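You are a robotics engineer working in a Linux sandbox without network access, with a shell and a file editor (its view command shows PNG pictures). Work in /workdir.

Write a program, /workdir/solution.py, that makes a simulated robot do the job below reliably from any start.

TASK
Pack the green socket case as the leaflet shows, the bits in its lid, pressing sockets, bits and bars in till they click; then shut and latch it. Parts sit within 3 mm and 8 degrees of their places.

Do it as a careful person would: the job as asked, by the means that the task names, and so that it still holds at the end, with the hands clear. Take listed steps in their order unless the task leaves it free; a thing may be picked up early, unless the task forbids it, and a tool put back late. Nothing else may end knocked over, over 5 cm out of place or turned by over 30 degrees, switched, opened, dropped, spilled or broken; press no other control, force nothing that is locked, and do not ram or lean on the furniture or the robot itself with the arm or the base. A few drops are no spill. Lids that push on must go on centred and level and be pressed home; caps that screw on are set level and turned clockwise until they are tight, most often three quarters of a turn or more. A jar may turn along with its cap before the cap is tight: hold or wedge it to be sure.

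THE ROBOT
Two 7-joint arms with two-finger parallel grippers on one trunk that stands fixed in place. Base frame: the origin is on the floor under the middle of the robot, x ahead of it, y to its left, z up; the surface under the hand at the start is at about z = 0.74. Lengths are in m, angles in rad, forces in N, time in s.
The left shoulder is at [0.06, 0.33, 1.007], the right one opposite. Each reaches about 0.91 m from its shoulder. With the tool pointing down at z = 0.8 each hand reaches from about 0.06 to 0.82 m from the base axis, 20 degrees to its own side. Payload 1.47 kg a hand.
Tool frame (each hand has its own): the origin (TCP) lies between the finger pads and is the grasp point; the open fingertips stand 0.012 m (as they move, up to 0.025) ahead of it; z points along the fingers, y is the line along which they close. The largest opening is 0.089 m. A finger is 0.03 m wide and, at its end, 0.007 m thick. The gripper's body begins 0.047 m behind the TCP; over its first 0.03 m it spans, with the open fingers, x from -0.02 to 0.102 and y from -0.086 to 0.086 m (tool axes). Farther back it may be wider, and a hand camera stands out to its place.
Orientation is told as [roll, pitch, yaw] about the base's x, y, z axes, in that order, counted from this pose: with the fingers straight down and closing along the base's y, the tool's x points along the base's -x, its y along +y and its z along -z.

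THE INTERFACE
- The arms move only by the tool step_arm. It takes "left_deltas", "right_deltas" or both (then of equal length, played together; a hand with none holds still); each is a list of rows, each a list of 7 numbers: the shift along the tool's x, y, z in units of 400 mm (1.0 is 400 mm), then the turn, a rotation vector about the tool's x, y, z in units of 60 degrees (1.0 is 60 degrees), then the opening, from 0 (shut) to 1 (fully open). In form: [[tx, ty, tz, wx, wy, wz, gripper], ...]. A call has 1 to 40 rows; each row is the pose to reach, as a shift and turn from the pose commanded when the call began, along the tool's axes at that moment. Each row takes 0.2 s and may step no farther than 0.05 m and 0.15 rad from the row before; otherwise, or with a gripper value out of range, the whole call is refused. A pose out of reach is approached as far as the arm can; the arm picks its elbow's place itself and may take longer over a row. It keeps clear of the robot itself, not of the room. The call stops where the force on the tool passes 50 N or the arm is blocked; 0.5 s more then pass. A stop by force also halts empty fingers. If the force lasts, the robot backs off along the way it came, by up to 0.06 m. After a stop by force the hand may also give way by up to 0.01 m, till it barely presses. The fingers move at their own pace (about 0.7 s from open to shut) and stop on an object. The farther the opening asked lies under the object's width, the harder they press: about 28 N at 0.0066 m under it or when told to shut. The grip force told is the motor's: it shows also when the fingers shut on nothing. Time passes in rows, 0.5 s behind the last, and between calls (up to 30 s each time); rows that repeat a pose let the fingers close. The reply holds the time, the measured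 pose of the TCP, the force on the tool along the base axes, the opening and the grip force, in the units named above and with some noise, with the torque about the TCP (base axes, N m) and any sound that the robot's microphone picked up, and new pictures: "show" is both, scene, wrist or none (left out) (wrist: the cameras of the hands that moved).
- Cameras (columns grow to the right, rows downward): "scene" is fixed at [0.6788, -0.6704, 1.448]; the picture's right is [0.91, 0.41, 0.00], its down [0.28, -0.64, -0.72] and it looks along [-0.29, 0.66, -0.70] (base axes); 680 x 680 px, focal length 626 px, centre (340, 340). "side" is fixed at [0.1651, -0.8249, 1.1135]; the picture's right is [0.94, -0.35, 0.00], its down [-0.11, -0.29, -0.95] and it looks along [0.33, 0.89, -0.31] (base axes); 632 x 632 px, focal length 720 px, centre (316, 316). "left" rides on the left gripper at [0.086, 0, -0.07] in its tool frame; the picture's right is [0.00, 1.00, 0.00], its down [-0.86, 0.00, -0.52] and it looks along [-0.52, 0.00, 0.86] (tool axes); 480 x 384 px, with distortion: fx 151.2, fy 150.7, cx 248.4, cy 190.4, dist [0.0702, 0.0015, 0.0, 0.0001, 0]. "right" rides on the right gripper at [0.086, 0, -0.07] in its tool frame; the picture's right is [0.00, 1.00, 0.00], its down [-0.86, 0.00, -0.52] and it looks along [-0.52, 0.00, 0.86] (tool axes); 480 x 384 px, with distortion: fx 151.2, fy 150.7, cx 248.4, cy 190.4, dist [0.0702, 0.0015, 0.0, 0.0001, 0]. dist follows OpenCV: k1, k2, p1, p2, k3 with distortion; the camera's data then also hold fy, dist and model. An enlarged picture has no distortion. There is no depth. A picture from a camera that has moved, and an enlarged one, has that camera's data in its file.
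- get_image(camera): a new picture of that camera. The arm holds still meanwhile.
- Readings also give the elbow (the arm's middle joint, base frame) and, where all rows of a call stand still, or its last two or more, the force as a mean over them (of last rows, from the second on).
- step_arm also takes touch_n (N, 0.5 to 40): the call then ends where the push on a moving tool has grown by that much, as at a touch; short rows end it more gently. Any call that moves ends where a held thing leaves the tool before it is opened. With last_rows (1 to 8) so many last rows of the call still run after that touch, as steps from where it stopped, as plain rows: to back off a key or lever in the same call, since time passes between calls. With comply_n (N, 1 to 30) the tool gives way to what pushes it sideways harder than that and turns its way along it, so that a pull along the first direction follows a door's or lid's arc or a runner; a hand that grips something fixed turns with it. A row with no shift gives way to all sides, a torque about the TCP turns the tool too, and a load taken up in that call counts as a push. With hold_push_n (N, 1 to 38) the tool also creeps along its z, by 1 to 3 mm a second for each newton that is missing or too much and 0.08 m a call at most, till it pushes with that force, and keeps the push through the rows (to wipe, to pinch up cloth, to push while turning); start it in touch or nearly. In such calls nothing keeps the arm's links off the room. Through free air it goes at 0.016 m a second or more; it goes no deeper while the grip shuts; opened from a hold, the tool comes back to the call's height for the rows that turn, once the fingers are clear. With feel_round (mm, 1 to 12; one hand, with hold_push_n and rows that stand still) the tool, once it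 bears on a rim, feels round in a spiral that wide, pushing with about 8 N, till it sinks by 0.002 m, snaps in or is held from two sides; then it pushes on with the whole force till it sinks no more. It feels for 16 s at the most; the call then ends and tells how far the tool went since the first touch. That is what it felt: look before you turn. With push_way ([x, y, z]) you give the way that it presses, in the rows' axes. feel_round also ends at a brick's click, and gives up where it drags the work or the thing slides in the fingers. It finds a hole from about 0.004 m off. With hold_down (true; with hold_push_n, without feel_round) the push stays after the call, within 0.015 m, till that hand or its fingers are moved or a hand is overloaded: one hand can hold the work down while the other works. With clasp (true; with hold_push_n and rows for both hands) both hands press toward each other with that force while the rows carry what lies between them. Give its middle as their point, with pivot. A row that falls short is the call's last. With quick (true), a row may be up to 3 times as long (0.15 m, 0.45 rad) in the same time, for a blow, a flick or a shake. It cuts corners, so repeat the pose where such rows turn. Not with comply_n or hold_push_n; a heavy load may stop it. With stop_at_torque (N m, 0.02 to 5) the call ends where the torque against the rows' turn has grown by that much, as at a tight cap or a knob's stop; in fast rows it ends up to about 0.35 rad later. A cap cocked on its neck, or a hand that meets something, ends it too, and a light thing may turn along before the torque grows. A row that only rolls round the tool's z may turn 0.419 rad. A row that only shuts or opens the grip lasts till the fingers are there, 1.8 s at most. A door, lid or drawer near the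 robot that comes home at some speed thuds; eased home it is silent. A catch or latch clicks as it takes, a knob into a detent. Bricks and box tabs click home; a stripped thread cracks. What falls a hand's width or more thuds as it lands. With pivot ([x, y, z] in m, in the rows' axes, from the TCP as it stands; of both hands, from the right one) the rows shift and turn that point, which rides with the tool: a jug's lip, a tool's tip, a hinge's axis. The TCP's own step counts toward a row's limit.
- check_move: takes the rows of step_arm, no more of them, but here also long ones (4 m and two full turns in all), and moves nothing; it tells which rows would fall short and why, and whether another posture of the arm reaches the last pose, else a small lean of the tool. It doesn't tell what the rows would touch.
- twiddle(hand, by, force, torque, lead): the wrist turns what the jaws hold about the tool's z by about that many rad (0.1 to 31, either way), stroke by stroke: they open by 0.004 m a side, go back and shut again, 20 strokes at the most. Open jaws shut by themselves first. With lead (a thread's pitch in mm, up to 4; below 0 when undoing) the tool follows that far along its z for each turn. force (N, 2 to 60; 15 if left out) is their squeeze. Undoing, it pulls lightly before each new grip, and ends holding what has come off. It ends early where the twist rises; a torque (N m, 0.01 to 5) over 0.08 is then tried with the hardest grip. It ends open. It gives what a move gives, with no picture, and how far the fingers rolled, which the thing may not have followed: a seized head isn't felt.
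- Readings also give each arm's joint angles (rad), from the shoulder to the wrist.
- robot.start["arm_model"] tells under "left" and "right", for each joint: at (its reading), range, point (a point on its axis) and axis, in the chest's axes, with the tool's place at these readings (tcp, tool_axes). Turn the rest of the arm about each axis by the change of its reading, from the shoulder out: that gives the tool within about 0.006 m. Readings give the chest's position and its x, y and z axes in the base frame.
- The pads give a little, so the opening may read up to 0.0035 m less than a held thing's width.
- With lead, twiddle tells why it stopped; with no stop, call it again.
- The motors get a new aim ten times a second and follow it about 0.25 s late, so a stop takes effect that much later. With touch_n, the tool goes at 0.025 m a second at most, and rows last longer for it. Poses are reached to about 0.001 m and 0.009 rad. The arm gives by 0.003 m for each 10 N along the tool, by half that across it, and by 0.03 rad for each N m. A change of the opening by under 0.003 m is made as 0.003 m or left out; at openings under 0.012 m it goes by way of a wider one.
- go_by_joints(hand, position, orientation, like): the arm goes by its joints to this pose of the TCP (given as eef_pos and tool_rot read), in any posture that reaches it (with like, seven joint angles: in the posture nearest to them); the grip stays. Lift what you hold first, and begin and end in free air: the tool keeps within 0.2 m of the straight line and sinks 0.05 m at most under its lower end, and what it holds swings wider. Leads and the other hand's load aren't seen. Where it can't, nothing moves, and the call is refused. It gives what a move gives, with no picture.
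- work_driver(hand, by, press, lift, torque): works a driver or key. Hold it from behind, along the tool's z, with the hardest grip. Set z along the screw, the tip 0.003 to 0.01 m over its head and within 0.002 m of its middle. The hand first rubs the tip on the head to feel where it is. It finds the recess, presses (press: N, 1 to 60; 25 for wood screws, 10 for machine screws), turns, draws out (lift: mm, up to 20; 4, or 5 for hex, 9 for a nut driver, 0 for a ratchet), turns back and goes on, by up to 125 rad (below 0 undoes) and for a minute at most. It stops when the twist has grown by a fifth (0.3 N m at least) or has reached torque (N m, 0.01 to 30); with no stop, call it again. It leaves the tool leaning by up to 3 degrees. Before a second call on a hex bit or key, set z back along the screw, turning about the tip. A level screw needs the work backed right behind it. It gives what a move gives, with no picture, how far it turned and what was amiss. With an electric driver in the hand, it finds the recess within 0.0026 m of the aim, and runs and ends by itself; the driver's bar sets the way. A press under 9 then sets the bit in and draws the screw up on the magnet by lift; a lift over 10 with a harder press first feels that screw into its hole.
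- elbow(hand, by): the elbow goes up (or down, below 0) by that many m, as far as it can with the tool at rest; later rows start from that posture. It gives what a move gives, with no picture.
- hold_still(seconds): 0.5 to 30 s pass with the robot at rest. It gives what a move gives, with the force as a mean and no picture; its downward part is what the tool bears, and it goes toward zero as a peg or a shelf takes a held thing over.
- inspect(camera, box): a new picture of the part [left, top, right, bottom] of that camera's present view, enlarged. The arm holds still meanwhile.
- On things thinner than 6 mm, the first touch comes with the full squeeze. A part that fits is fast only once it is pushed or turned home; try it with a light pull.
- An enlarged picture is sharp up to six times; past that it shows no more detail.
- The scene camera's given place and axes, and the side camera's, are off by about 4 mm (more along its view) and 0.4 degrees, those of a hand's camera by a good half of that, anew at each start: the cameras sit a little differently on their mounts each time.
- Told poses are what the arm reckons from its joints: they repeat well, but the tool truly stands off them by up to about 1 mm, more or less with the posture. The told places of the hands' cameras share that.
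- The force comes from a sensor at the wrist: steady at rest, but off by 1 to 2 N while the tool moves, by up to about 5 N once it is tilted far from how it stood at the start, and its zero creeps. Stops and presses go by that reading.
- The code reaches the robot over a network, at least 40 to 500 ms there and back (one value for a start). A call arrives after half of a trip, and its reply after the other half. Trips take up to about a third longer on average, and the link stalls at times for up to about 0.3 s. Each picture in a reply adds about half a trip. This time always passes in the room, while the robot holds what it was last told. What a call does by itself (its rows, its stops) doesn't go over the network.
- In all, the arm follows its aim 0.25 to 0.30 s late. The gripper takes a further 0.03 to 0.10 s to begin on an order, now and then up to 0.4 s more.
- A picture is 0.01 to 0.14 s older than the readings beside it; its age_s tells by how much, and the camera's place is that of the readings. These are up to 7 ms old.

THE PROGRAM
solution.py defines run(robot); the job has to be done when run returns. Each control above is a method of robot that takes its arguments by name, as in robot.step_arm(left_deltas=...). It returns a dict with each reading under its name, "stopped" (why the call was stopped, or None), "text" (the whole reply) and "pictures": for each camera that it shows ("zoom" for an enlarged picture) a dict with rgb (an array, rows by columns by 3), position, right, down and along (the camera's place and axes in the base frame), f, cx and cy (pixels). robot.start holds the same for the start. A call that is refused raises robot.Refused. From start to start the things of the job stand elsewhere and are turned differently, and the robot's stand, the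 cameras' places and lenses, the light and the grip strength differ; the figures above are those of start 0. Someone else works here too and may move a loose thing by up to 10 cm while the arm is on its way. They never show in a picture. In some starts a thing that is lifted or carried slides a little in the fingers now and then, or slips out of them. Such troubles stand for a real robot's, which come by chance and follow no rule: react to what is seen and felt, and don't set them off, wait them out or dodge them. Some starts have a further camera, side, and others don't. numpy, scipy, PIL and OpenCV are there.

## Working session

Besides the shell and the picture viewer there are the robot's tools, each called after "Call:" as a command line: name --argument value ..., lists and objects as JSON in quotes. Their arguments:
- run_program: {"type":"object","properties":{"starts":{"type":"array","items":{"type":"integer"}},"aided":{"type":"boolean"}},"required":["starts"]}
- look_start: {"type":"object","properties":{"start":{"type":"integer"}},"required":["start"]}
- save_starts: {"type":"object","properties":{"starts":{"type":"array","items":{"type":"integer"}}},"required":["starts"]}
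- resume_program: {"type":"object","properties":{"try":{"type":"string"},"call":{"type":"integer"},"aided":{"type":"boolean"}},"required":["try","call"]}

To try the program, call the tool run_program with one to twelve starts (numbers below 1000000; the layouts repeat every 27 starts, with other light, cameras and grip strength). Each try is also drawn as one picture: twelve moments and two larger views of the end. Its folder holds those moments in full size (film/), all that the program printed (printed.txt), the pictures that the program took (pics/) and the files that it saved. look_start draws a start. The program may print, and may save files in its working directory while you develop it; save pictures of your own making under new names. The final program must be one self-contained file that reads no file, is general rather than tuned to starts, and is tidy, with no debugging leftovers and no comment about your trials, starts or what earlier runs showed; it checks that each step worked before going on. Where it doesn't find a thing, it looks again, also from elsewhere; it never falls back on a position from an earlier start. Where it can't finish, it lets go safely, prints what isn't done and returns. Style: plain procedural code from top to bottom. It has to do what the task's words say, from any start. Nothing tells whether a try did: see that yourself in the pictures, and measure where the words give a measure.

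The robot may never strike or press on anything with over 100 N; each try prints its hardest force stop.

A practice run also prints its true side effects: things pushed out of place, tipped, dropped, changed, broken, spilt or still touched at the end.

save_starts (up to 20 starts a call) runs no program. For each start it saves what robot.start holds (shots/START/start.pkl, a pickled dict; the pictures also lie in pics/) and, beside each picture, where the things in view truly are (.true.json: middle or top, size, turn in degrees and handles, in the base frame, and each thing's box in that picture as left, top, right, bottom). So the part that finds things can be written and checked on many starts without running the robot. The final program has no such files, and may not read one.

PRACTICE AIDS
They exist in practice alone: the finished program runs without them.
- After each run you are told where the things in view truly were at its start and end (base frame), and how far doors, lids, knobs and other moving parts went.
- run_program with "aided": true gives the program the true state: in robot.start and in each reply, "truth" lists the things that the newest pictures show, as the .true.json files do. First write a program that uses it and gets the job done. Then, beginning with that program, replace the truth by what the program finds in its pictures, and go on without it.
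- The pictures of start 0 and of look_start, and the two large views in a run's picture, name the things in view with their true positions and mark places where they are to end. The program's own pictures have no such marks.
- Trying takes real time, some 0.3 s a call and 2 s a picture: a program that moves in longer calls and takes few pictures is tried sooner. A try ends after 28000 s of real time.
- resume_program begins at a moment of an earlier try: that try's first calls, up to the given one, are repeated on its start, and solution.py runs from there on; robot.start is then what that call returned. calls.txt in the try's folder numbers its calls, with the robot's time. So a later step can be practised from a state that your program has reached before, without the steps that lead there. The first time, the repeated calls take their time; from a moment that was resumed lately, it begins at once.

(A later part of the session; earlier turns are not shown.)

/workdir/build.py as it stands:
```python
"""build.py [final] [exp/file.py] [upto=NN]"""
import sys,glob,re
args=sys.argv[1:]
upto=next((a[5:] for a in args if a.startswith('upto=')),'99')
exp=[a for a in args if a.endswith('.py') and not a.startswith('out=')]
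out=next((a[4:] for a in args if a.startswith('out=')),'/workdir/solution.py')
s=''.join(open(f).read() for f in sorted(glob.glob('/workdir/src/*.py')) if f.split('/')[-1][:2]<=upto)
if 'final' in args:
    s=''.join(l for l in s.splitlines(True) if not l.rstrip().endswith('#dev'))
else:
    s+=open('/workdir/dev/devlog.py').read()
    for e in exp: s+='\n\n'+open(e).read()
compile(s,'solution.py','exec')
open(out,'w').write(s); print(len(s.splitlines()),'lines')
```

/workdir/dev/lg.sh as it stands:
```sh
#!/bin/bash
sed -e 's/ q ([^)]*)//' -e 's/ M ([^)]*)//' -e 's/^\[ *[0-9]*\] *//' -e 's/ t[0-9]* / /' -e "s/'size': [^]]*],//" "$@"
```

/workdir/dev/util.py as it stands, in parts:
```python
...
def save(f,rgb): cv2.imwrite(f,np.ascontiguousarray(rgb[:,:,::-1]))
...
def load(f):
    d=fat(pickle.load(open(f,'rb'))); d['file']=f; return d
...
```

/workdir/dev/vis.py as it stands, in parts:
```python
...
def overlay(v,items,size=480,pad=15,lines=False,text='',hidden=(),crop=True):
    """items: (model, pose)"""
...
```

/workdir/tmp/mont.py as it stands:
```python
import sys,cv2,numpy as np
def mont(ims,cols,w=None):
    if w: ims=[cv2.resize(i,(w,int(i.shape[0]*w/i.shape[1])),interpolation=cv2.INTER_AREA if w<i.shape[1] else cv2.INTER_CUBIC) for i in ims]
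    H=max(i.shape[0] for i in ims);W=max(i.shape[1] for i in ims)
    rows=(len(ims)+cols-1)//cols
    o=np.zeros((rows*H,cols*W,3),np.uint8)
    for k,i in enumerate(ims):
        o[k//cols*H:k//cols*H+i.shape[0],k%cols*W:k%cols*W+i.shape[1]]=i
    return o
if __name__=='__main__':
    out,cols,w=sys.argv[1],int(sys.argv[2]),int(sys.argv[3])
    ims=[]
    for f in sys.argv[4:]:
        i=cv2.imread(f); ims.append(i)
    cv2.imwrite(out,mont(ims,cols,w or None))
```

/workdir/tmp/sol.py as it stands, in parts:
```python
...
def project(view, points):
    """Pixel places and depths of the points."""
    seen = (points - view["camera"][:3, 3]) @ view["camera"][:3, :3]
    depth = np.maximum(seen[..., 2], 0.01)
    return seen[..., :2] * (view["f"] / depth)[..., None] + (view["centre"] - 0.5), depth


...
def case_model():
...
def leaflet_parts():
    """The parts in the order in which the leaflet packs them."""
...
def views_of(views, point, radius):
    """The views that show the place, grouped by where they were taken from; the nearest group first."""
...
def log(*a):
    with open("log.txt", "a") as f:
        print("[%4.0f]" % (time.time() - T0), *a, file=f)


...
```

```bash
cd /workdir; cat dev/util.py; cat > tmp/c1.py <<'E'
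import sys; sys.path.insert(0,'/workdir/dev')
from vis import *
import glob
ims=[]
for s in (0,3,5):
    for f in sorted(glob.glob(f'/workdir/runs/016_start{s}/*_case.pkl')):
        d=load(f)
        if d['score']<0.62:
            v=d['view']; v['layers']={}
            ims.append(overlay(v,[(case_model(),d['pose'])],400,text=f"{s} {f.split('/')[-1][:5]} {d['score']:.2f}",crop=False))
print(len(ims))
save('c1',mont(ims[::max(1,len(ims)//12)][:12],4))
E
timeout 200 python3 tmp/c1.py
```

```text
import json,glob,pickle,numpy as np,cv2,sys
import resource; resource.setrlimit(resource.RLIMIT_DATA,(1500<<20,1500<<20))
sys.path.insert(0,'/workdir/tmp')
from mont import mont
def truth(s):
    T={}
    for f in glob.glob(f'/workdir/shots/{s}/pics/*.true.json'):
        for t in json.load(open(f))['things']: T[t['name']]=t
    return T
def start(s): return pickle.load(open(f'/workdir/shots/{s}/start.pkl','rb'))
def loadpic(f):
    c=json.load(open(f.replace('.png','.json')))
    c={k:(np.array(v,float) if isinstance(v,list) else v) for k,v in c.items()}
    c['rgb']=cv2.imread(f)[:,:,::-1].copy(); c['file']=f; return c
def proj(c,P):
    d=np.asarray(P,float)-c['position']; z=d@c['along']; x=d@c['right']/z; y=d@c['down']/z
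    if 'dist' in c:
        k1,k2,p1,p2,k3=c['dist']; r2=x*x+y*y; s=1+k1*r2+k2*r2*r2+k3*r2**3
        x,y=x*s+2*p1*x*y+p2*(r2+2*x*x),y*s+p1*(r2+2*y*y)+2*p2*x*y
    return np.stack([c['cx']+c['f']*x,c['cy']+c.get('fy',c['f'])*y],-1)
def ortho(c,x0,x1,y0,y1,res,z):
    xs=np.arange(x1,x0,-res); ys=np.arange(y1,y0,-res)
    X,Y=np.meshgrid(xs,ys,indexing='ij'); uv=proj(c,np.stack([X,Y,0*X+z],-1)).astype(np.float32)-.5
    return cv2.remap(c['rgb'],uv[...,0],uv[...,1],cv2.INTER_LINEAR)
def save(f,rgb): cv2.imwrite(f,np.ascontiguousarray(rgb[:,:,::-1]))
def fat(v):
    if isinstance(v,dict): return {k:(cv2.imdecode(np.frombuffer(x,np.uint8),1) if k=='rgb' else fat(x)) for k,x in v.items()}
    if isinstance(v,(list,tuple)): return type(v)(fat(x) for x in v)
    return v
def load(f):
    d=fat(pickle.load(open(f,'rb'))); d['file']=f; return d
def loads(pat): return [load(f) for f in sorted(glob.glob(pat))]
def plane(c,T,x0,x1,y0,y1,res,z,grid=0,gamma=1):
    """top view in frame T (mm), x up, y left"""
    xs=np.arange(x1,x0,-res); ys=np.arange(y1,y0,-res)
    X,Y=np.meshgrid(xs,ys,indexing='ij'); P=np.stack([X,Y,0*X+z],-1)/1000@T[:3,:3].T+T[:3,3]
    uv=proj(c,P).astype(np.float32)-.5
    o=cv2.remap(c['rgb'],uv[...,0],uv[...,1],cv2.INTER_CUBIC)
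    if gamma!=1: o=(255*(o/255.)**gamma).astype(np.uint8)
    if grid:
        g=o.copy()
        for a in range(int(np.ceil(y0/grid))*grid,int(y1)+1,grid):
            u=int(round((y1-a)/res)); cv2.line(g,(u,0),(u,9999),(0,255,255),1)
            for im in(o,g): cv2.putText(im,str(a),(u-8,12),0,0.4,(255,255,0),1)
        for a in range(int(np.ceil(x0/grid))*grid,int(x1)+1,grid):
            v=int(round((x1-a)/res)); cv2.line(g,(0,v),(9999,v),(0,255,255),1)
            for im in(o,g): cv2.putText(im,str(a),(0,v),0,0.4,(255,255,0),1)
        o=cv2.addWeighted(o,.8,g,.2,0)
    return o
def fixcam(c,x):
    from scipy.spatial.transform import Rotation as Rot
    c=dict(c); A=np.stack([c['right'],c['down'],c['along']],1); c['position']=c['position']+A@x[:3]; A=A@Rot.from_rotvec(x[3:6]).as_matrix()
    c['right'],c['down'],c['along']=A.T; return c
def ray(c,uv):
    uv=np.asarray(uv,float); return c['along']+((uv[...,0:1]-c['cx'])/c['f'])*c['right']+((uv[...,1:2]-c['cy'])/c['f'])*c['down']
def pr(v,P):
    d=(P-v['camera'][:3,3])@v['camera'][:3,:3]; return d[...,:2]/d[...,2:]*v['f']+v['centre']-.5
def asview(d):
    c=d['picture']; T=np.eye(4); T[:3,3]=c['position']; T[:3,:3]=np.stack([c['right'],c['down'],c['along']],1)
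    return dict(rgb=c['rgb'],f=c['f'],centre=np.array([c['cx'],c['cy']]),camera=T,hand=d['hand'],tool=d['pose'],width=d['width'],truth={t['name']:t for t in d.get('truth') or []})
def vplane(v,T,x0,x1,y0,y1,res,grid=5):
    X,Y=np.meshgrid(np.arange(x0,x1,res),np.arange(y1,y0,-res)); P=np.stack([X,Y,0*X],-1)/1000@T[:3,:3].T+T[:3,3]
    uv=pr(v,P).astype(np.float32); o=cv2.remap(v['rgb'],uv[...,0],uv[...,1],cv2.INTER_CUBIC); o=(255*(o/255.)**.75).astype(np.uint8)
    for a in range(int(np.ceil(x0/grid))*grid,int(x1),grid):
        u=int(round((a-x0)/res)); cv2.line(o,(u,0),(u,8),(255,0,0),1); m=o.shape[0]//2; cv2.line(o,(u,m-3),(u,m+3),(0,255,0),1)
        if a%(2*grid)==0: cv2.putText(o,str(a),(u-8,20),0,.4,(255,0,0),1)
    return o
59Traceback (most recent call last):
  File "/workdir/tmp/c1.py", line 12, in <module>
    save('c1',mont(ims[::max(1,len(ims)//12)][:12],4))
    ~~~~^^^^^^^^^^^^^^^^^^^^^^^^^^^^^^^^^^^^^^^^^^^^^^
  File "/workdir/dev/util.py", line 25, in save
    def save(f,rgb): cv2.imwrite(f,np.ascontiguousarray(rgb[:,:,::-1]))
                     ~~~~~~~~~~~^^^^^^^^^^^^^^^^^^^^^^^^^^^^^^^^^^^^^^^
cv2.error: OpenCV(4.12.0) /io/opencv/modules/imgcodecs/src/loadsave.cpp:1051: error: (-2:Unspecified error) could not find a writer for the specified extension in function 'imwrite_'
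```

```bash
cd /workdir; cat tmp/mont.py; sed -i "s#save('c1'#save('/workdir/tmp/c1.png'#" tmp/c1.py; timeout 200 python3 tmp/c1.py
```

```text
import sys,cv2,numpy as np
def mont(ims,cols,w=None):
    if w: ims=[cv2.resize(i,(w,int(i.shape[0]*w/i.shape[1])),interpolation=cv2.INTER_AREA if w<i.shape[1] else cv2.INTER_CUBIC) for i in ims]
    H=max(i.shape[0] for i in ims);W=max(i.shape[1] for i in ims)
    rows=(len(ims)+cols-1)//cols
    o=np.zeros((rows*H,cols*W,3),np.uint8)
    for k,i in enumerate(ims):
        o[k//cols*H:k//cols*H+i.shape[0],k%cols*W:k%cols*W+i.shape[1]]=i
    return o
if __name__=='__main__':
    out,cols,w=sys.argv[1],int(sys.argv[2]),int(sys.argv[3])
    ims=[]
    for f in sys.argv[4:]:
        i=cv2.imread(f); ims.append(i)
    cv2.imwrite(out,mont(ims,cols,w or None))
59
```

View /workdir/tmp/c1.png

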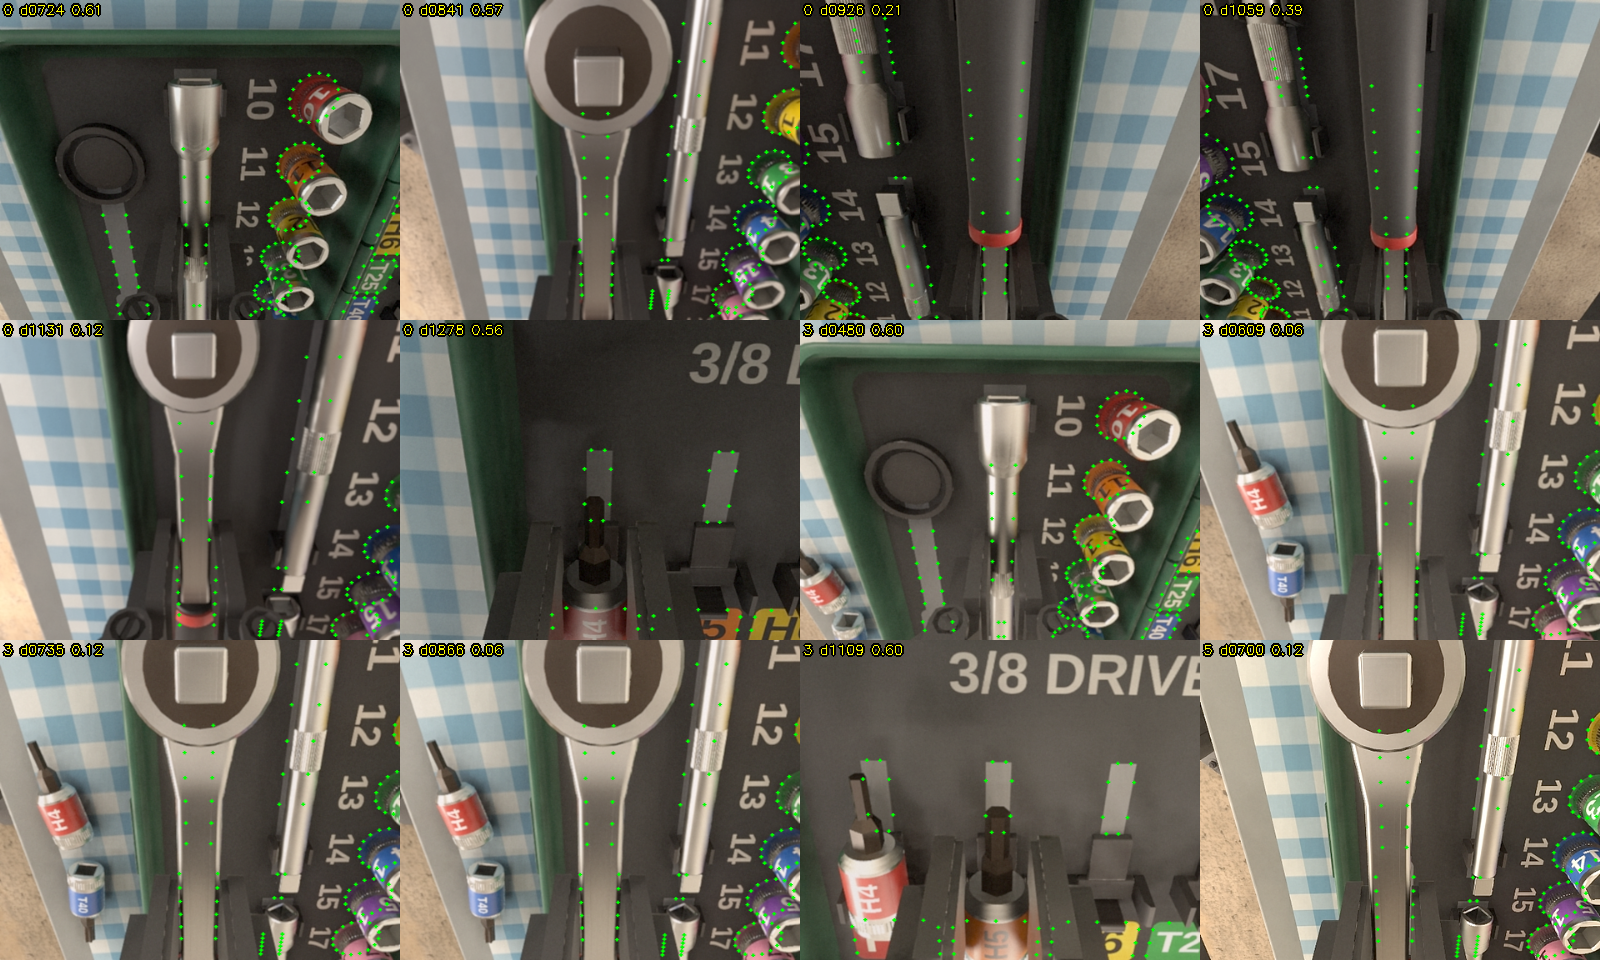

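```bash
cd /workdir; ls runs/016_start3 | grep -v pkl; awk '/--- move yellow bit/,/===== green bit/' runs/016_start3/log.txt | sed 's/^\[ *[0-9]*\] *//; s/ q ([^)]*)//; s/ M ([^)]*)//' | cut -c1-170 | head -90
```

```text
calls.txt
film
film.png
log.txt
pics
printed.txt
solution.py
--- move yellow bit left (0 0) cost 0.3 seat
#1130 t1187 l n1 (634.5 165.3 864.2) (175 -0 -0) err (-0.6 -0.3 -0.8) F (0.0 0.6 0.0) w 0.0/0.0 g21  stops so far: 1, the hardest at 50 N
#1131 t1190 l n0 (536.9 -166.1 864.8) (58 -0 -0) err (-0.1 0.1 -0.2) F (-0.2 0.4 0.0) w 0.0/0.0 g21  stops so far: 1, the hardest at 50 N
#1132 t1191 l n2 (536.9 -165.9 835.4) (59 -0 -0) err (-0.1 0.3 0.4) F (-0.1 0.4 0.9) w 28.8/29.3 g0  stops so far: 1, the hardest at 50 N
sight yellow bit (1.4 1.7 0.0) 1.1 deg 0.72
#1134 t1192 l n3 (538.7 -164.4 798.9) (60 -0 0) err (0.3 0.1 0.3) F (-0.2 0.3 0.1) w 28.8/29.3 g0  stops so far: 1, the hardest at 50 N
#1135 t1195 l n11 (538.5 -164.3 768.2) (60 -0 0) err (0.1 0.2 -0.4) F (-0.1 0.3 0.1) w 28.8/29.3 g0 {'touch_n': 5} stops so far: 1, the hardest at 50 N
#1136 t1196 l n1 (538.6 -164.3 768.4) (60 -0 0) err (0.2 0.2 -0.2) F (-0.1 0.5 0.5) w 17.2/0.0 g28  stops so far: 1, the hardest at 50 N
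#1137 t1198 l n5 (537.8 -164.6 834.3) (60 0 0) err (-0.6 -0.1 -0.7) F (-0.6 0.5 -0.8) w 17.2/0.0 g28  stops so far: 1, the hardest at 50 N
#1138 t1201 l n15 (650.6 129.1 834.9) (175 0 -0) err (-0.2 0.0 -0.1) F (-0.1 0.3 -0.2) w 17.2/0.0 g28  stops so far: 1, the hardest at 50 N
case (0.3 0.2 -0.1) -0.1 deg 0.78
held yellow bit (-1.2 -0.0 0.3) 1.3 deg 0.67
#1141 t1203 l n3 (652.4 129.2 793.4) (175 -0 -1) err (-0.4 0.1 0.5) F (-0.5 0.4 0.0) w 17.2/0.0 g28  stops so far: 1, the hardest at 50 N
#1142 t1204 l n1 (652.5 128.9 792.3) (175 -0 -1) err (-0.3 -0.2 -0.6) F (-0.2 0.5 -0.3) w 17.2/0.0 g28  stops so far: 1, the hardest at 50 N
case (-0.7 -0.4 -1.2) -0.0 deg 0.70
held yellow bit (0.1 -0.2 0.1) 0.7 deg 0.63
#1145 t1205 l n1 (652.4 129.0 790.4) (174 -0 -0) err (0.7 0.5 0.4) F (0.1 0.2 -0.4) w 17.2/0.0 g28  stops so far: 1, the hardest at 50 N
#1146 t1206 l n1 (651.7 128.0 790.2) (174 -0 -0) err (-0.0 -0.5 0.2) F (0.0 0.3 -0.3) w 17.2/0.0 g28  stops so far: 1, the hardest at 50 N
#1147 t1206 l n1 (651.6 129.0 789.8) (174 -0 -0) err (-0.1 0.5 -0.2) F (0.0 0.4 -0.1) w 17.2/0.0 g28  stops so far: 1, the hardest at 50 N
#1148 t1207 l n1 (651.7 128.2 789.6) (174 -0 -0) err (-0.0 -0.3 -0.4) F (0.0 0.0 -0.3) w 17.2/0.0 g28  stops so far: 1, the hardest at 50 N
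#1149 t1209 l n6 (652.2 128.2 776.2) (174 -0 -0) err (0.5 -0.3 2.2) F (-0.4 0.5 0.7) w 17.2/0.0 g28 {'touch_n': 3} stops so far: 1, the hardest at 50 N | stopped in row 6
contact yellow bit (0.5 -0.3 0.2)
#1150 t1210 l n1 (652.2 128.2 776.2) (173 -0 -0) err (0.0 0.0 0.0) F (-0.4 0.6 0.2) w 23.1/23.2 g0  stops so far: 1, the hardest at 50 N
#1151 t1211 l n2 (651.9 128.4 802.6) (173 -0 -0) err (-0.3 0.2 -0.1) F (-0.2 0.4 0.0) w 23.1/23.2 g0  stops so far: 1, the hardest at 50 N
#1152 t1212 l n2 (632.5 130.0 803.0) (173 -0 -0) err (-0.4 -0.3 0.3) F (-0.3 0.3 0.3) w 23.1/23.2 g0  stops so far: 1, the hardest at 50 N
#1153 t1213 l n1 (632.6 130.1 802.8) (173 -0 -0) err (-0.3 -0.2 0.1) F (-0.3 0.2 0.3) w 0.0/0.0 g21  stops so far: 1, the hardest at 50 N
#1154 t1215 l n7 (633.1 130.2 789.8) (173 -0 -0) err (0.2 -0.1 7.1) F (-0.1 0.5 0.7) w 0.0/0.0 g22 {'touch_n': 4} stops so far: 1, the hardest at 50 N | stopped in row 7 
press from (1.1)
#1155 t1216 l n1 (633.8 129.9 789.6) (173 0 0) err (0.7 -0.4 3.8) F (-1.8 0.1 5.9) w 0.0/0.0 g22  stops so far: 1, the hardest at 50 N
#1156 t1217 l n1 (633.6 130.0 789.4) (173 0 0) err (2.5 -0.9 7.6) F (-0.3 0.7 10.6) w 0.0/0.0 g22  stops so far: 1, the hardest at 50 N
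#1157 t1218 l n1 (633.5 130.0 789.4) (173 0 1) err (4.2 -1.6 11.6) F (1.7 0.0 13.8) w 0.0/0.0 g22  stops so far: 1, the hardest at 50 N
#1158 t1218 l n1 (633.5 130.1 789.4) (173 0 1) err (5.0 -1.9 14.1) F (-0.7 -0.5 18.5) w 0.0/0.0 g22  stops so far: 1, the hardest at 50 N
#1159 t1219 l n1 (633.4 130.1 789.4) (173 0 1) err (6.1 -2.2 16.6) F (-1.4 0.0 22.6) w 0.0/0.0 g22  stops so far: 1, the hardest at 50 N
#1160 t1220 l n1 (633.3 130.2 789.5) (173 0 1) err (7.2 -2.5 19.2) F (1.0 -0.5 23.7) w 0.0/0.0 g22  stops so far: 1, the hardest at 50 N
#1161 t1221 l n1 (633.2 130.2 789.5) (173 0 1) err (8.1 -2.8 21.7) F (0.3 0.1 27.9) w 0.0/0.0 g22  stops so far: 1, the hardest at 50 N
#1162 t1222 l n1 (633.3 130.2 789.5) (173 0 1) err (9.2 -3.2 24.2) F (-1.4 0.3 31.3) w 0.0/0.0 g22  stops so far: 1, the hardest at 50 N
#1163 t1222 l n1 (633.0 130.3 789.5) (174 0 2) err (10.2 -3.5 26.7) F (0.7 -0.5 33.8) w 0.0/0.0 g22  stops so far: 1, the hardest at 50 N
#1164 t1223 l n1 (632.9 130.3 789.5) (174 0 2) err (11.1 -3.8 29.2) F (0.8 -0.2 36.5) w 0.0/0.0 g22  stops so far: 1, the hardest at 50 N
#1165 t1224 l n1 (632.9 130.4 789.5) (174 0 2) err (12.0 -4.1 31.7) F (-0.6 -0.5 39.6) w 0.0/0.0 g22  stops so far: 1, the hardest at 50 N
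#1166 t1225 l n2 (632.4 130.7 789.6) (174 -0 -0) err (-0.5 0.3 0.1) F (-0.6 0.5 1.6) w 0.0/0.0 g22  stops so far: 1, the hardest at 50 N
#1167 t1226 l n4 (632.2 130.0 835.3) (174 -0 -0) err (-0.7 -0.4 0.3) F (-0.2 0.4 -0.3) w 0.0/0.0 g21  stops so far: 1, the hardest at 50 N
case (0.4 -0.1 -0.6) -0.1 deg 0.79
seated yellow bit (1.9 -0.5 1.1) 3.5 deg 0.52
===== yellow bit clicked False
--- move green bit right (0 0) cost 3.1 (600.0 -116.0 748.6)
#1169 t1228 l n1 (632.1 130.2 864.7) (174 -0 -0) err (-0.8 -0.2 -0.3) F (-0.3 0.7 0.0) w 0.0/0.0 g22  stops so far: 1, the hardest at 50 N
#1170 t1231 l n0 (299.6 499.7 1029.8) (132 -0 -0) err (-0.4 -0.3 -0.2) F (-0.1 0.4 0.2) w 0.0/0.0 g21  stops so far: 1, the hardest at 50 N
#1171 t1231 l n1 (300.0 499.7 1029.9) (132 -0 -0) err (0.0 -0.3 -0.1) F (-0.2 0.6 0.0) w 0.0/0.0 g21  stops so far: 1, the hardest at 50 N
#1172 t1233 r n0 (535.8 -286.9 864.0) (-142 -0 -0) err (-0.4 0.1 -1.0) F (0.0 0.2 -0.5) w 59.6/60.0 g0  stops so far: 1, the hardest at 50 N
#1173 t1234 r n2 (536.1 -287.1 834.8) (-142 -0 0) err (-0.1 -0.1 -0.2) F (0.1 0.5 0.1) w 28.8/29.3 g0  stops so far: 1, the hardest at 50 N
sight green bit (0.8 1.3 0.0) 1.1 deg 0.69
#1175 t1236 r n3 (536.9 -286.2 799.0) (-143 -0 -0) err (-0.1 -0.4 0.4) F (0.1 0.5 0.0) w 28.8/29.3 g0  stops so far: 1, the hardest at 50 N
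#1176 t1236 r n1 (536.7 -286.0 798.7) (-143 -0 -0) err (-0.3 -0.2 0.1) F (0.0 0.3 -0.1) w 28.8/29.3 g0  stops so far: 1, the hardest at 50 N
#1177 t1239 r n11 (537.1 -285.8 768.3) (-143 -0 -0) err (0.1 -0.0 -0.3) F (0.2 0.5 0.0) w 28.8/29.3 g0 {'touch_n': 5} stops so far: 1, the hardest at 50 N
#1178 t1240 r n1 (536.9 -285.8 768.2) (-143 -0 -0) err (-0.1 -0.0 -0.4) F (0.3 0.4 0.1) w 17.2/0.0 g28  stops so far: 1, the hardest at 50 N
#1179 t1242 r n5 (536.6 -285.6 834.9) (-143 -0 -0) err (-0.4 0.2 -0.1) F (0.1 0.2 -0.3) w 17.2/0.0 g27  stops so far: 1, the hardest at 50 N
#1180 t1244 r n7 (601.4 -114.7 835.3) (-142 0 0) err (0.2 0.4 0.3) F (0.4 -0.1 -0.6) w 17.2/0.0 g28  stops so far: 1, the hardest at 50 N
held green bit (0.4 0.1 0.0) 0.2 deg 0.63
#1182 t1245 r n3 (601.0 -115.3 797.9) (-142 0 0) err (0.2 -0.0 -0.3) F (-0.3 0.2 -0.6) w 17.2/0.0 g28  stops so far: 1, the hardest at 50 N
#1183 t1249 r n12 (601.2 -115.1 768.2) (-142 0 0) err (0.4 0.2 3.0) F (0.0 0.2 0.5) w 17.2/0.0 g28 {'touch_n': 3} stops so far: 1, the hardest at 50 N | stopped in row 12
put down at (-0.0)
#1184 t1250 r n1 (601.2 -115.1 768.2) (-142 0 0) err (0.0 0.0 0.0) F (-0.2 0.3 0.2) w 29.3/29.2 g0  stops so far: 1, the hardest at 50 N
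#1185 t1251 r n5 (600.4 -114.9 835.1) (-142 0 0) err (-0.8 0.2 0.1) F (0.4 0.1 -0.1) w 29.3/29.2 g0  stops so far: 1, the hardest at 50 N
--- move green bit left (0 0) cost 0.1 seat
#1186 t1252 r n1 (600.6 -115.3 864.3) (-142 0 0) err (-0.6 -0.2 -0.7) F (-0.1 0.5 -0.1) w 29.3/29.2 g0  stops so far: 1, the hardest at 50 N
#1187 t1255 r n0 (300.6 -499.9 1029.8) (-132 0 -0) err (0.6 0.1 -0.2) F (0.3 0.0 -0.1) w 29.3/29.2 g0  stops so far: 1, the hardest at 50 N
#1188 t1256 r n1 (300.5 -499.9 1029.7) (-132 0 -0) err (0.5 0.1 -0.3) F (0.5 0.2 -0.1) w 29.3/29.2 g0  stops so far: 1, the hardest at 50 N
#1189 t1260 l n0 (601.3 -115.3 865.0) (-142 -0 -0) err (0.1 -0.2 0.0) F (0.2 0.3 0.2) w 0.0/0.0 g21  stops so far: 1, the hardest at 50 N
#1190 t1261 l n2 (600.9 -115.2 835.0) (-142 -0 -0) err (-0.3 -0.1 0.0) F (0.2 0.1 0.1) w 28.8/29.3 g0  stops so far: 1, the hardest at 50 N
sight green bit (0.3 0.0 0.0) 0.5 deg 0.70
#1192 t1262 l n3 (601.2 -115.5 798.6) (-142 -0 -0) err (-0.3 -0.4 0.0) F (0.1 0.2 0.2) w 28.8/29.3 g0  stops so far: 1, the hardest at 50 N
#1193 t1263 l n1 (601.1 -115.3 798.6) (-142 -0 -0) err (-0.4 -0.2 0.0) F (0.0 0.4 0.2) w 28.8/29.3 g0  stops so far: 1, the hardest at 50 N
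#1194 t1264 l n1 (602.2 -115.1 798.6) (-142 -0 -0) err (0.7 -0.0 0.0) F (0.1 0.2 0.0) w 28.8/29.3 g0  stops so far: 1, the hardest at 50 N
#1195 t1265 l n1 (600.8 -114.1 798.2) (-142 -0 -0) err (-0.7 1.0 -0.4) F (0.0 0.2 0.0) w 28.8/29.3 g0  stops so far: 1, the hardest at 50 N
#1196 t1268 l n11 (600.8 -114.4 768.5) (-142 -0 -0) err (-0.7 0.7 -0.1) F (0.0 0.4 0.3) w 28.8/29.3 g0 {'touch_n': 5} stops so far: 1, the hardest at 50 N
#1197 t1269 l n1 (600.8 -114.4 768.6) (-142 -0 -0) err (-0.7 0.7 0.0) F (-0.1 0.6 0.5) w 17.2/0.0 g28  stops so far: 1, the hardest at 50 N
#1198 t1270 l n5 (601.4 -114.5 834.5) (-142 -0 -0) err (-0.1 0.6 -0.5) F (0.0 0.4 -0.1) w 17.2/0.0 g28  stops so far: 1, the hardest at 50 N
#1199 t1273 l n8 (647.4 94.7 835.1) (175 -0 -0) err (-0.5 0.8 0.1) F (0.2 0.5 -0.5) w 17.2/0.0 g28  stops so far: 1, the hardest at 50 N
case (0.7 0.2 -0.0) 0.1 deg 0.77
held green bit (-0.7 -0.0 -0.0) 0.6 deg 0.62
#1202 t1274 l n3 (650.8 94.5 793.2) (175 -0 -0) err (0.9 0.5 0.3) F (-0.2 0.5 -0.4) w 17.2/0.0 g28  stops so far: 1, the hardest at 50 N
#1203 t1275 l n1 (649.6 93.4 792.9) (175 -0 -1) err (-0.3 -0.6 -0.0) F (-0.3 0.6 -0.2) w 17.2/0.0 g28  stops so far: 1, the hardest at 50 N
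#1204 t1276 l n1 (649.8 94.4 792.7) (175 -0 -1) err (-0.1 0.4 -0.2) F (-0.1 0.4 -0.3) w 17.2/0.0 g28  stops so far: 1, the hardest at 50 N
#1205 t1277 l n1 (649.8 94.2 792.8) (175 -0 -0) err (-0.1 0.2 -0.1) F (-0.1 0.4 -0.3) w 17.2/0.0 g28  stops so far: 1, the hardest at 50 N
case (-0.6 0.1 -0.4) 0.0 deg 0.65
held green bit (-0.5 0.1 0.2) 0.5 deg 0.65
#1208 t1278 l n1 (649.9 93.6 791.5) (175 -0 -1) err (0.0 -0.5 0.8) F (-0.2 0.2 -0.3) w 17.2/0.0 g28  stops so far: 1, the hardest at 50 N
#1209 t1279 l n1 (650.4 93.9 791.2) (175 -0 -1) err (0.5 -0.2 0.5) F (-0.1 0.5 -0.4) w 17.2/0.0 g28  stops so far: 1, the hardest at 50 N
#1210 t1280 l n1 (650.2 95.0 790.1) (175 -0 -1) err (0.3 0.9 -0.6) F (-0.1 0.3 -0.2) w 17.2/0.0 g27  stops so far: 1, the hardest at 50 N
#1211 t1280 l n1 (649.1 93.8 791.0) (175 -0 -1) err (-0.8 -0.3 0.3) F (-0.1 0.4 -0.5) w 17.2/0.0 g28  stops so far: 1, the hardest at 50 N
```

```bash
cd /workdir; cat runs/016_start3/printed.txt | tail -30 | cut -c1-250
```

```text
ratchet: the case is not where it was
ratchet: the case is not where it was
ratchet: the case is not where it was
ratchet: the case is not where it was
ratchet: the case is not where it was
ratchet: the case is not where it was
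red bit: the case is not where it was
red bit: the case is not where it was
```

```bash
cd /workdir; cat > dev/lg.sh <<'E'
#!/bin/bash
# lg.sh run from to
awk "/$2/,/$3/" runs/$1/log.txt | sed 's/^\[ *[0-9]*\] *//; s/ q ([^)]*)//; s/ M ([^)]*)//; s/stops so far: [0-9]*, the hardest at [0-9]* N//; s/stopped in row [0-9]* ([a-z]* hand)://' | cut -c1-${4:-150}
E
chmod +x dev/lg.sh; dev/lg.sh 016_start0 'move yellow bit' '===== yellow' | tail -12; echo; dev/lg.sh 016_start3 'contact red bit' '===== red' | tail -18; grep -n -m3 'hardest' runs/016_start3/log.txt | cut -c1-400;  dev/lg.sh 016_start5 'contact orange bit' '===== orange'; dev/lg.sh 016_start5 'contact 12 mm' '===== 12'
```

```text
held yellow bit (-0.1 0.1 -0.0) 0.3 deg 0.67
#1359 t1497 l n1 (599.6 84.2 790.1) (-177 -0 -1) err (-0.3 0.8 -0.5) F (0.1 -0.3 -1.1) w 17.1/0.0 g28  
#1360 t1498 l n1 (599.6 84.3 790.3) (-177 -0 -1) err (-0.3 0.9 -0.3) F (0.0 -0.5 -1.2) w 17.1/0.0 g28  
#1361 t1499 l n1 (600.2 83.0 790.3) (-177 -0 -1) err (0.3 -0.4 -0.3) F (0.0 -0.2 -1.0) w 17.1/0.0 g28  
#1362 t1500 l n1 (600.3 83.1 790.9) (-177 -0 -1) err (0.4 -0.3 0.3) F (0.1 -0.3 -1.0) w 17.1/0.0 g28  
#1363 t1502 l n6 (599.2 83.8 777.2) (-177 -0 -1) err (-0.7 0.4 2.6) F (-2.6 0.6 1.7) w 17.1/0.0 g28 {'touch_n': 3} heard: snap |  TOUCH
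contact yellow bit (-0.7 0.4 0.6)
#1364 t1503 l n1 (599.9 83.8 777.0) (-177 -0 -1) err (0.7 0.0 -0.2) F (0.0 -0.1 -0.6) w 23.2/23.1 g0  
#1365 t1504 l n4 (600.3 83.5 834.4) (-177 -0 -1) err (1.1 -0.3 -0.6) F (0.1 -0.3 -0.8) w 23.2/23.1 g0  
case (-0.3 0.2 -0.7) -0.1 deg 0.79
seated yellow bit (0.6 -0.3 1.2) 5.7 deg 0.60
===== yellow bit clicked True

#1076 t1135 l n7 (637.9 199.9 789.9) (176 -0 -0) err (-0.4 -0.4 6.9) F (0.2 0.4 0.8) w 0.0/0.0 g21 {'touch_n': 4}  |  TOUCH
press from (0.9)
#1077 t1136 l n1 (638.6 199.6 789.8) (176 -0 0) err (0.7 -0.4 3.9) F (-1.5 0.8 6.1) w 0.0/0.0 g22  
#1078 t1137 l n1 (638.5 199.7 789.8) (176 -0 0) err (2.6 -0.8 7.9) F (-0.9 0.8 11.0) w 0.0/0.0 g22  
#1079 t1138 l n1 (638.3 199.8 789.8) (177 -0 1) err (4.4 -1.2 11.9) F (0.0 0.1 15.1) w 0.0/0.0 g22  
#1080 t1138 l n1 (638.2 199.9 789.8) (176 -0 1) err (5.4 -1.4 14.4) F (0.5 0.2 17.6) w 0.0/0.0 g22  
#1081 t1139 l n1 (638.2 199.8 789.8) (176 -0 1) err (6.5 -1.8 16.9) F (-0.2 0.6 21.7) w 0.0/0.0 g22  
#1082 t1140 l n1 (638.1 199.9 789.8) (176 0 1) err (7.6 -2.0 19.4) F (0.0 0.2 24.1) w 0.0/0.0 g22  
#1083 t1141 l n1 (638.1 200.0 789.5) (176 -0 1) err (8.7 -2.2 21.6) F (-0.9 0.4 28.1) w 0.0/0.0 g22  
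#1084 t1142 l n1 (638.1 200.0 789.5) (177 0 1) err (10.0 -2.5 24.1) F (-0.7 0.8 30.6) w 0.0/0.0 g22  
#1085 t1142 l n1 (638.0 200.1 789.5) (176 0 1) err (11.1 -2.8 26.6) F (-1.1 0.3 34.5) w 0.0/0.0 g22  
#1086 t1143 l n1 (637.8 200.2 789.5) (176 0 2) err (12.3 -3.0 29.1) F (0.8 0.6 36.5) w 0.0/0.0 g22  
#1087 t1144 l n1 (637.6 200.3 789.5) (177 0 2) err (13.1 -3.2 31.6) F (0.2 0.0 40.2) w 0.0/0.0 g22  
#1088 t1145 l n2 (637.2 200.2 790.0) (177 -0 -0) err (-0.4 -0.1 0.5) F (-0.6 0.7 1.7) w 0.0/0.0 g22  
#1089 t1146 l n4 (637.7 200.1 834.8) (177 -0 -0) err (0.1 -0.2 -0.2) F (0.1 0.4 0.1) w 0.0/0.0 g22  
case (0.1 0.1 -0.4) 0.2 deg 0.77
seated red bit (0.4 1.2 -1.1) 1.3 deg 0.52
===== red bit clicked False
405:[ 449]    #379 t446 l n1 (535.5 57.4 799.7) (86 -1 1) err (8.7 -4.7 19.9) F (-0.4 0.5 1.5) w 0.0/0.0 g23 q (0.36 0.47 0.17 1.94 -0.12 0.72 -1.03) M (0.04 0.06 0.00)  heard: snap | stops so far: 1, the hardest at 50 N | stopped in row 1 (left hand): the force on the tool passed its limit at 50 N (the readings are from after the stop); the commanded pose is now the measured one
406:[ 451]    #380 t447 l n1 (535.5 57.2 799.7) (86 -1 0) err (0.0 -0.2 0.0) F (0.1 0.6 0.5) w 0.0/0.0 g22 q (0.36 0.47 0.17 1.94 -0.12 0.72 -1.03) M (0.00 0.02 0.00)  stops so far: 1, the hardest at 50 N
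407:[ 452]    #381 t448 l n3 (535.1 57.2 834.7) (86 -1 1) err (-0.4 -0.2 -0.3) F (0.0 0.1 -0.3) w 0.0/0.0 g22 q (0.35 0.41 0.18 1.92 -0.10 0.80 -1.05) M (-0.02 -0.01 0.00)  stops so far: 1, the hardest at 50 N
contact orange bit (0.1 0.1 0.3)
#1192 t1289 r n1 (537.6 63.7 776.7) (-0 -0 2) err (-0.1 0.0 -0.1) F (0.7 -0.7 -0.3) w 23.2/23.1 g0  
#1193 t1290 r n2 (537.8 63.0 804.1) (-0 0 2) err (0.1 -0.7 0.0) F (0.7 -0.6 -0.1) w 23.2/23.1 g0  
#1194 t1291 r n2 (520.4 62.6 803.8) (-0 0 0) err (-0.1 -1.0 -0.3) F (0.7 -0.4 -0.3) w 23.2/23.1 g0  
#1195 t1292 r n1 (520.3 62.6 803.7) (-0 0 0) err (-0.2 -1.0 -0.4) F (0.7 -0.4 -0.3) w 0.0/0.0 g22  
#1196 t1294 r n7 (519.9 63.1 790.3) (-0 0 0) err (-0.6 -0.5 6.2) F (0.9 -0.3 -0.1) w 0.0/0.0 g21 {'touch_n': 4}  TOUCH
press from (0.2)
#1197 t1295 r n1 (520.3 64.3 789.8) (-0 0 -0) err (0.3 1.2 3.5) F (-1.1 -1.7 6.0) w 0.0/0.0 g22  
#1198 t1296 r n1 (520.2 63.9 789.7) (-0 1 -0) err (1.7 2.3 7.4) F (0.1 -1.2 10.7) w 0.0/0.0 g22  
#1199 t1296 r n1 (520.1 64.0 789.7) (-0 1 -0) err (3.0 3.8 11.4) F (0.2 -1.4 15.9) w 0.0/0.0 g22  
#1200 t1297 r n1 (520.0 64.0 789.6) (-0 1 -1) err (3.7 4.7 13.8) F (-0.8 -1.6 18.7) w 0.0/0.0 g22  heard: snap
#1201 t1298 r n1 (520.3 63.8 790.1) (-0 0 0) err (0.3 -0.2 0.5) F (0.0 -1.8 2.6) w 0.0/0.0 g22  
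#1202 t1300 r n4 (520.4 63.9 834.8) (-0 0 0) err (0.4 -0.1 -0.2) F (0.6 -0.7 -0.1) w 0.0/0.0 g22  
case (0.2 0.3 0.2) -0.2 deg 0.77
seated orange bit (-1.0 0.1 1.5) 0.9 deg 0.73
===== orange bit clicked True
contact 12 mm socket (-0.4 0.2 8.1)
#210 t258 l n1 (428.4 44.8 796.2) (89 0 -1) err (0.1 -0.4 2.6) F (-1.5 2.3 5.5) w 18.5/0.0 g28  
#211 t259 l n1 (428.3 45.6 795.9) (89 -0 0) err (2.3 -1.3 6.3) F (0.5 0.2 9.0) w 18.5/0.0 g28  
#212 t259 l n1 (428.1 45.7 795.4) (89 -1 0) err (4.1 -2.7 9.8) F (0.2 0.7 14.9) w 18.5/0.0 g28  
#213 t260 l n1 (428.0 45.4 795.2) (89 -1 1) err (5.3 -4.0 12.1) F (0.0 0.2 18.5) w 18.5/0.0 g28  
#214 t261 l n1 (427.5 45.5 794.2) (89 -1 1) err (6.1 -4.9 13.6) F (0.4 0.2 20.1) w 18.5/0.0 g28  
#215 t262 l n1 (427.1 46.1 792.2) (89 -1 1) err (7.0 -5.2 14.1) F (2.4 -0.6 20.4) w 18.5/0.0 g28  
#216 t263 l n1 (427.2 46.6 790.3) (89 -1 1) err (8.0 -5.5 14.7) F (3.1 -0.7 21.6) w 18.5/0.0 g27  
#217 t263 l n1 (427.0 47.3 787.8) (89 -1 1) err (8.7 -5.6 14.7) F (4.4 -0.3 21.4) w 18.5/0.0 g28  
#218 t264 l n1 (427.1 48.2 786.4) (89 -1 1) err (9.5 -5.6 15.8) F (5.0 -0.3 23.4) w 18.5/0.0 g28  
#219 t265 l n1 (427.6 47.6 786.7) (89 0 -0) err (0.5 -0.6 0.3) F (2.5 -0.9 -0.2) w 18.5/0.0 g28  
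#220 t266 l n1 (427.0 47.9 786.7) (89 0 -0) err (-0.1 -0.3 0.3) F (0.3 -0.3 0.1) w 22.1/22.5 g0  
#221 t267 l n2 (426.3 47.9 813.0) (89 0 -0) err (-0.8 -0.3 0.1) F (0.2 -0.5 0.2) w 22.1/22.5 g0  
#222 t268 l n1 (428.4 44.7 813.3) (89 0 -0) err (-0.1 -0.5 0.4) F (0.3 -0.6 -0.1) w 22.1/22.5 g0  
#223 t269 l n1 (428.4 44.7 813.4) (89 0 -0) err (-0.1 -0.5 0.5) F (0.2 -0.5 -0.2) w 0.0/0.0 g22  
#224 t270 l n7 (428.4 44.6 804.2) (89 0 -0) err (-0.1 -0.6 11.3) F (-0.1 -0.3 0.9) w 0.0/0.0 g22 {'touch_n': 4}  TOUCH
press from (5.3)
#225 t271 l n1 (429.2 43.2 804.0) (89 -0 0) err (0.8 -1.4 3.8) F (-0.7 -0.6 6.5) w 0.0/0.0 g22  
#226 t272 l n1 (429.0 42.4 803.8) (89 -1 1) err (2.7 -3.5 7.6) F (-0.1 -2.1 12.1) w 0.0/0.0 g23  
#227 t273 l n1 (428.4 41.9 803.5) (89 -1 1) err (3.4 -4.5 9.8) F (-0.5 -3.1 15.1) w 0.0/0.0 g22  
#228 t274 l n1 (428.1 41.8 803.3) (89 -1 1) err (4.5 -5.1 12.1) F (-0.3 -2.9 18.6) w 0.0/0.0 g22  
#229 t274 l n1 (427.9 41.8 803.3) (89 -1 1) err (5.6 -5.5 14.6) F (-1.0 -2.1 23.5) w 0.0/0.0 g22  
#230 t275 l n1 (427.0 41.5 803.0) (89 -1 1) err (6.1 -6.4 16.8) F (0.4 -2.2 25.5) w 0.0/0.0 g22  
#231 t276 l n1 (427.0 41.4 802.7) (89 -1 1) err (7.3 -7.1 19.0) F (-0.2 -1.2 29.3) w 0.0/0.0 g22  
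#232 t277 l n1 (426.8 41.8 799.4) (89 -2 1) err (8.4 -7.4 18.2) F (3.4 -4.9 24.8) w 0.0/0.0 g22  heard: snap
#233 t278 l n2 (426.3 41.9 799.6) (89 -0 -0) err (-0.5 0.1 0.2) F (0.3 -0.2 0.1) w 0.0/0.0 g22  
#234 t279 l n3 (426.5 41.9 835.4) (89 -0 -0) err (-0.3 0.1 0.4) F (0.3 -0.5 0.2) w 0.0/0.0 g22  
case (-0.4 0.3 -0.2) 0.2 deg 0.81
seated 12 mm socket (-0.2 -0.3 0.3) 0.9 deg 0.77
===== 12 mm socket clicked True
```

```bash
cd /workdir; grep -nE -- '--- move 1[257]|!!!!! the (12|left|right)|^\[ *[0-9]*\] (yellow|purple|pink) |survey|left the tool|thud|fell short' runs/016_start0/log.txt | sed 's/ q ([^)]*)//; s/ M ([^)]*)//; s/{.cloth.*leaflet[^}]*}//' | cut -c1-210 | head -32; ls runs/016_start0/*survey*; grep -B4 'fell short' runs/016_start0/log.txt | cut -c1-330
```

```text
20:[  42] yellow yellow bit@1 0.77 12 mm socket@0 0.66 yellow bit@0 0.49 12 mm socket@1 0.49 yellow bit@0 0.43
23:[  46] purple 15 mm socket@0 0.70 purple bit@1 0.57 15 mm socket@1 0.44 15 mm socket@1 0.44 purple bit@0 0.42 purple bit@1 0.39
24:[  47] pink 17 mm socket@0 0.77 17 mm socket@0 0.72
26:[  54] survey  (448.7 40.4 740.0) []
139:[ 188] yellow 12 mm socket@1 0.75 yellow bit@0 0.72 yellow bit@1 0.54 12 mm socket@0 0.53
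142:[ 192] purple 15 mm socket@1 0.78 purple bit@0 0.63 purple bit@0 0.50 15 mm socket@0 0.47 purple bit@1 0.45 15 mm socket@0 0.41
143:[ 192] pink 17 mm socket@0 0.68 17 mm socket@0 0.44
145:[ 198] survey  (448.1 40.8 740.0) ['short bar']
198:[ 255] --- move 12 mm socket left (-0 -35) cost 3.3 (552.0 252.0 755.0)
214:[ 274] --- move 12 mm socket left (0 0) cost 0.0 seat
225:[ 284]    #233 t284 l n4 (552.0 252.1 835.1) (90 0 -0) err (-0.2 -0.2 0.1) F (0.1 0.7 -0.2) w 0.0/0.0 g22  stopped in row 4 (left hand): the held thing left the tool; the commanded pose is now the measured 
226:[ 284] !!!!! the left hand was stopped: stopped in row 4 (left hand): the held thing left the tool; the commanded pose is now the measured one
247:[ 315] yellow yellow bit@0 0.75 12 mm socket@0 0.50
250:[ 318] purple 15 mm socket@1 0.68 purple bit@0 0.57 15 mm socket@0 0.39 purple bit@1 0.38
251:[ 319] pink 17 mm socket@0 0.81 17 mm socket@0 0.71
253:[ 325] survey  (447.1 41.1 740.0) ['12 mm socket']
254:[ 325] !!!!! the 12 mm socket is not in view
276:[ 364] yellow yellow bit@0 0.78 12 mm socket@0 0.52
279:[ 367] purple 15 mm socket@0 0.68 purple bit@1 0.58 15 mm socket@1 0.46 purple bit@1 0.44 15 mm socket@1 0.42 purple bit@0 0.41
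280:[ 367] pink 17 mm socket@0 0.78 17 mm socket@0 0.68
282:[ 373] survey  (447.4 41.4 740.0) ['12 mm socket']
283:[ 373] !!!!! the 12 mm socket is not in view
305:[ 410] yellow yellow bit@0 0.74 12 mm socket@1 0.57 12 mm socket@0 0.55 yellow bit@1 0.39 12 mm socket@1 0.39 yellow bit@1 0.29
308:[ 414] purple 15 mm socket@1 0.73 purple bit@0 0.61 15 mm socket@0 0.46 purple bit@1 0.45 15 mm socket@0 0.44 purple bit@0 0.44
309:[ 414] pink 17 mm socket@0 0.69 17 mm socket@0 0.52
311:[ 420] survey  (447.6 41.2 740.0) []
312:[ 420] --- move 12 mm socket left (0 0) cost 0.0 seat
459:[ 585] --- move 15 mm socket left (0 55) cost 3.3 (520.0 252.0 755.0)
478:[ 606] --- move 15 mm socket left (0 0) cost 0.0 seat
486:[ 614]    #514 t603 l n4 (520.0 252.9 835.7) (90 -0 0) err (0.4 -0.2 0.7) F (0.2 -0.2 -0.5) w 0.0/0.0 g23  stopped in row 4 (left hand): the held thing left the tool; the commanded pose is now the measured 
487:[ 614] !!!!! the left hand was stopped: stopped in row 4 (left hand): the held thing left the tool; the commanded pose is now the measured one
508:[ 646] yellow yellow bit@0 0.74
runs/016_start0/d0040_survey.pkl
runs/016_start0/d0162_survey.pkl
runs/016_start0/d0274_survey.pkl
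runs/016_start0/d0316_survey.pkl
runs/016_start0/d0358_survey.pkl
runs/016_start0/d0555_survey.pkl
runs/016_start0/d0832_survey.pkl
runs/016_start0/d0901_survey.pkl
runs/016_start0/d0973_survey.pkl
runs/016_start0/d1042_survey.pkl
runs/016_start0/d1111_survey.pkl
runs/016_start0/d1180_survey.pkl
runs/016_start0/d1247_survey.pkl
[ 729]    #614 t721 r n11 (434.8 272.4 771.0) (-118 0 55) err (0.2 -0.3 -0.2) F (-0.1 -1.1 -0.3) w 36.1/36.0 g0 q (0.81 0.94 0.25 1.84 0.04 -0.58 -0.27) M (0.13 -0.03 0.05) {'touch_n': 5} 
[ 730]    #615 t722 r n1 (434.8 272.3 771.1) (-118 0 55) err (0.2 -0.4 -0.1) F (-0.2 -1.2 -0.1) w 23.6/0.0 g28 q (0.81 0.94 0.25 1.84 0.04 -0.58 -0.27) M (0.12 -0.04 0.04)  
[ 731]    #616 t723 r n5 (434.6 272.3 835.4) (-118 0 55) err (-0.0 -0.4 0.4) F (-0.2 -1.0 -0.9) w 23.6/0.0 g28 q (0.81 0.77 0.25 1.92 0.07 -0.48 -0.26) M (0.10 -0.02 0.05)  
[ 735]    #617 t727 r n20 (436.9 261.6 834.9) (-50 0 -13) err (-2.2 0.4 -0.1) F (0.1 -0.3 -0.7) w 23.6/0.0 g28 q (1.02 1.32 0.33 0.34 -0.52 1.60 -1.13) M (0.05 0.03 0.01)  right hand out of reach, approached as far as the arm can: row 16 (row 16: the arm is stretched; short by 0.002 m and 0.087 rad)
[ 735] !!!!! the right hand was stopped on its way: the arm fell short
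```

```bash
cd /workdir; cat > tmp/c2.py <<'E'
import sys; sys.path.insert(0,'/workdir/dev')
from vis import *
ims=[]
for n in ('0274','0316','0358'):
    d=load(f'/workdir/runs/016_start0/d{n}_survey.pkl')
    for v in d['views']: v['layers']={}
    for g in views_of(d['views'],np.array([.552,.252,.75]),.02)[:2]:
        v=g[0]; c=project(v,np.array([.552,.252,.75]))[0]
        A=np.array([[2.5,0,160-2.5*c[0]],[0,2.5,160-2.5*c[1]]]); ims.append(cv2.warpAffine(v['rgb'],A,(320,320)))
for f in sorted(glob.glob('/workdir/runs/016_start[035]/*_sight.pkl')):
    d=load(f)
    if 0.2<d['score']<0.6:
        v=d['view']; v['layers']={}; P={p['name']:p for p in leaflet_parts()}[d['name']]
        ims.append(overlay(v,[(P['model'],d['pose'])],320,text=f"{f[-21:-10]} {d['name']} {d['score']:.2f}"))
save('/workdir/tmp/c1.png',mont(ims[:15],5))
E
timeout 200 python3 tmp/c2.py
```

```text
(no output)
```

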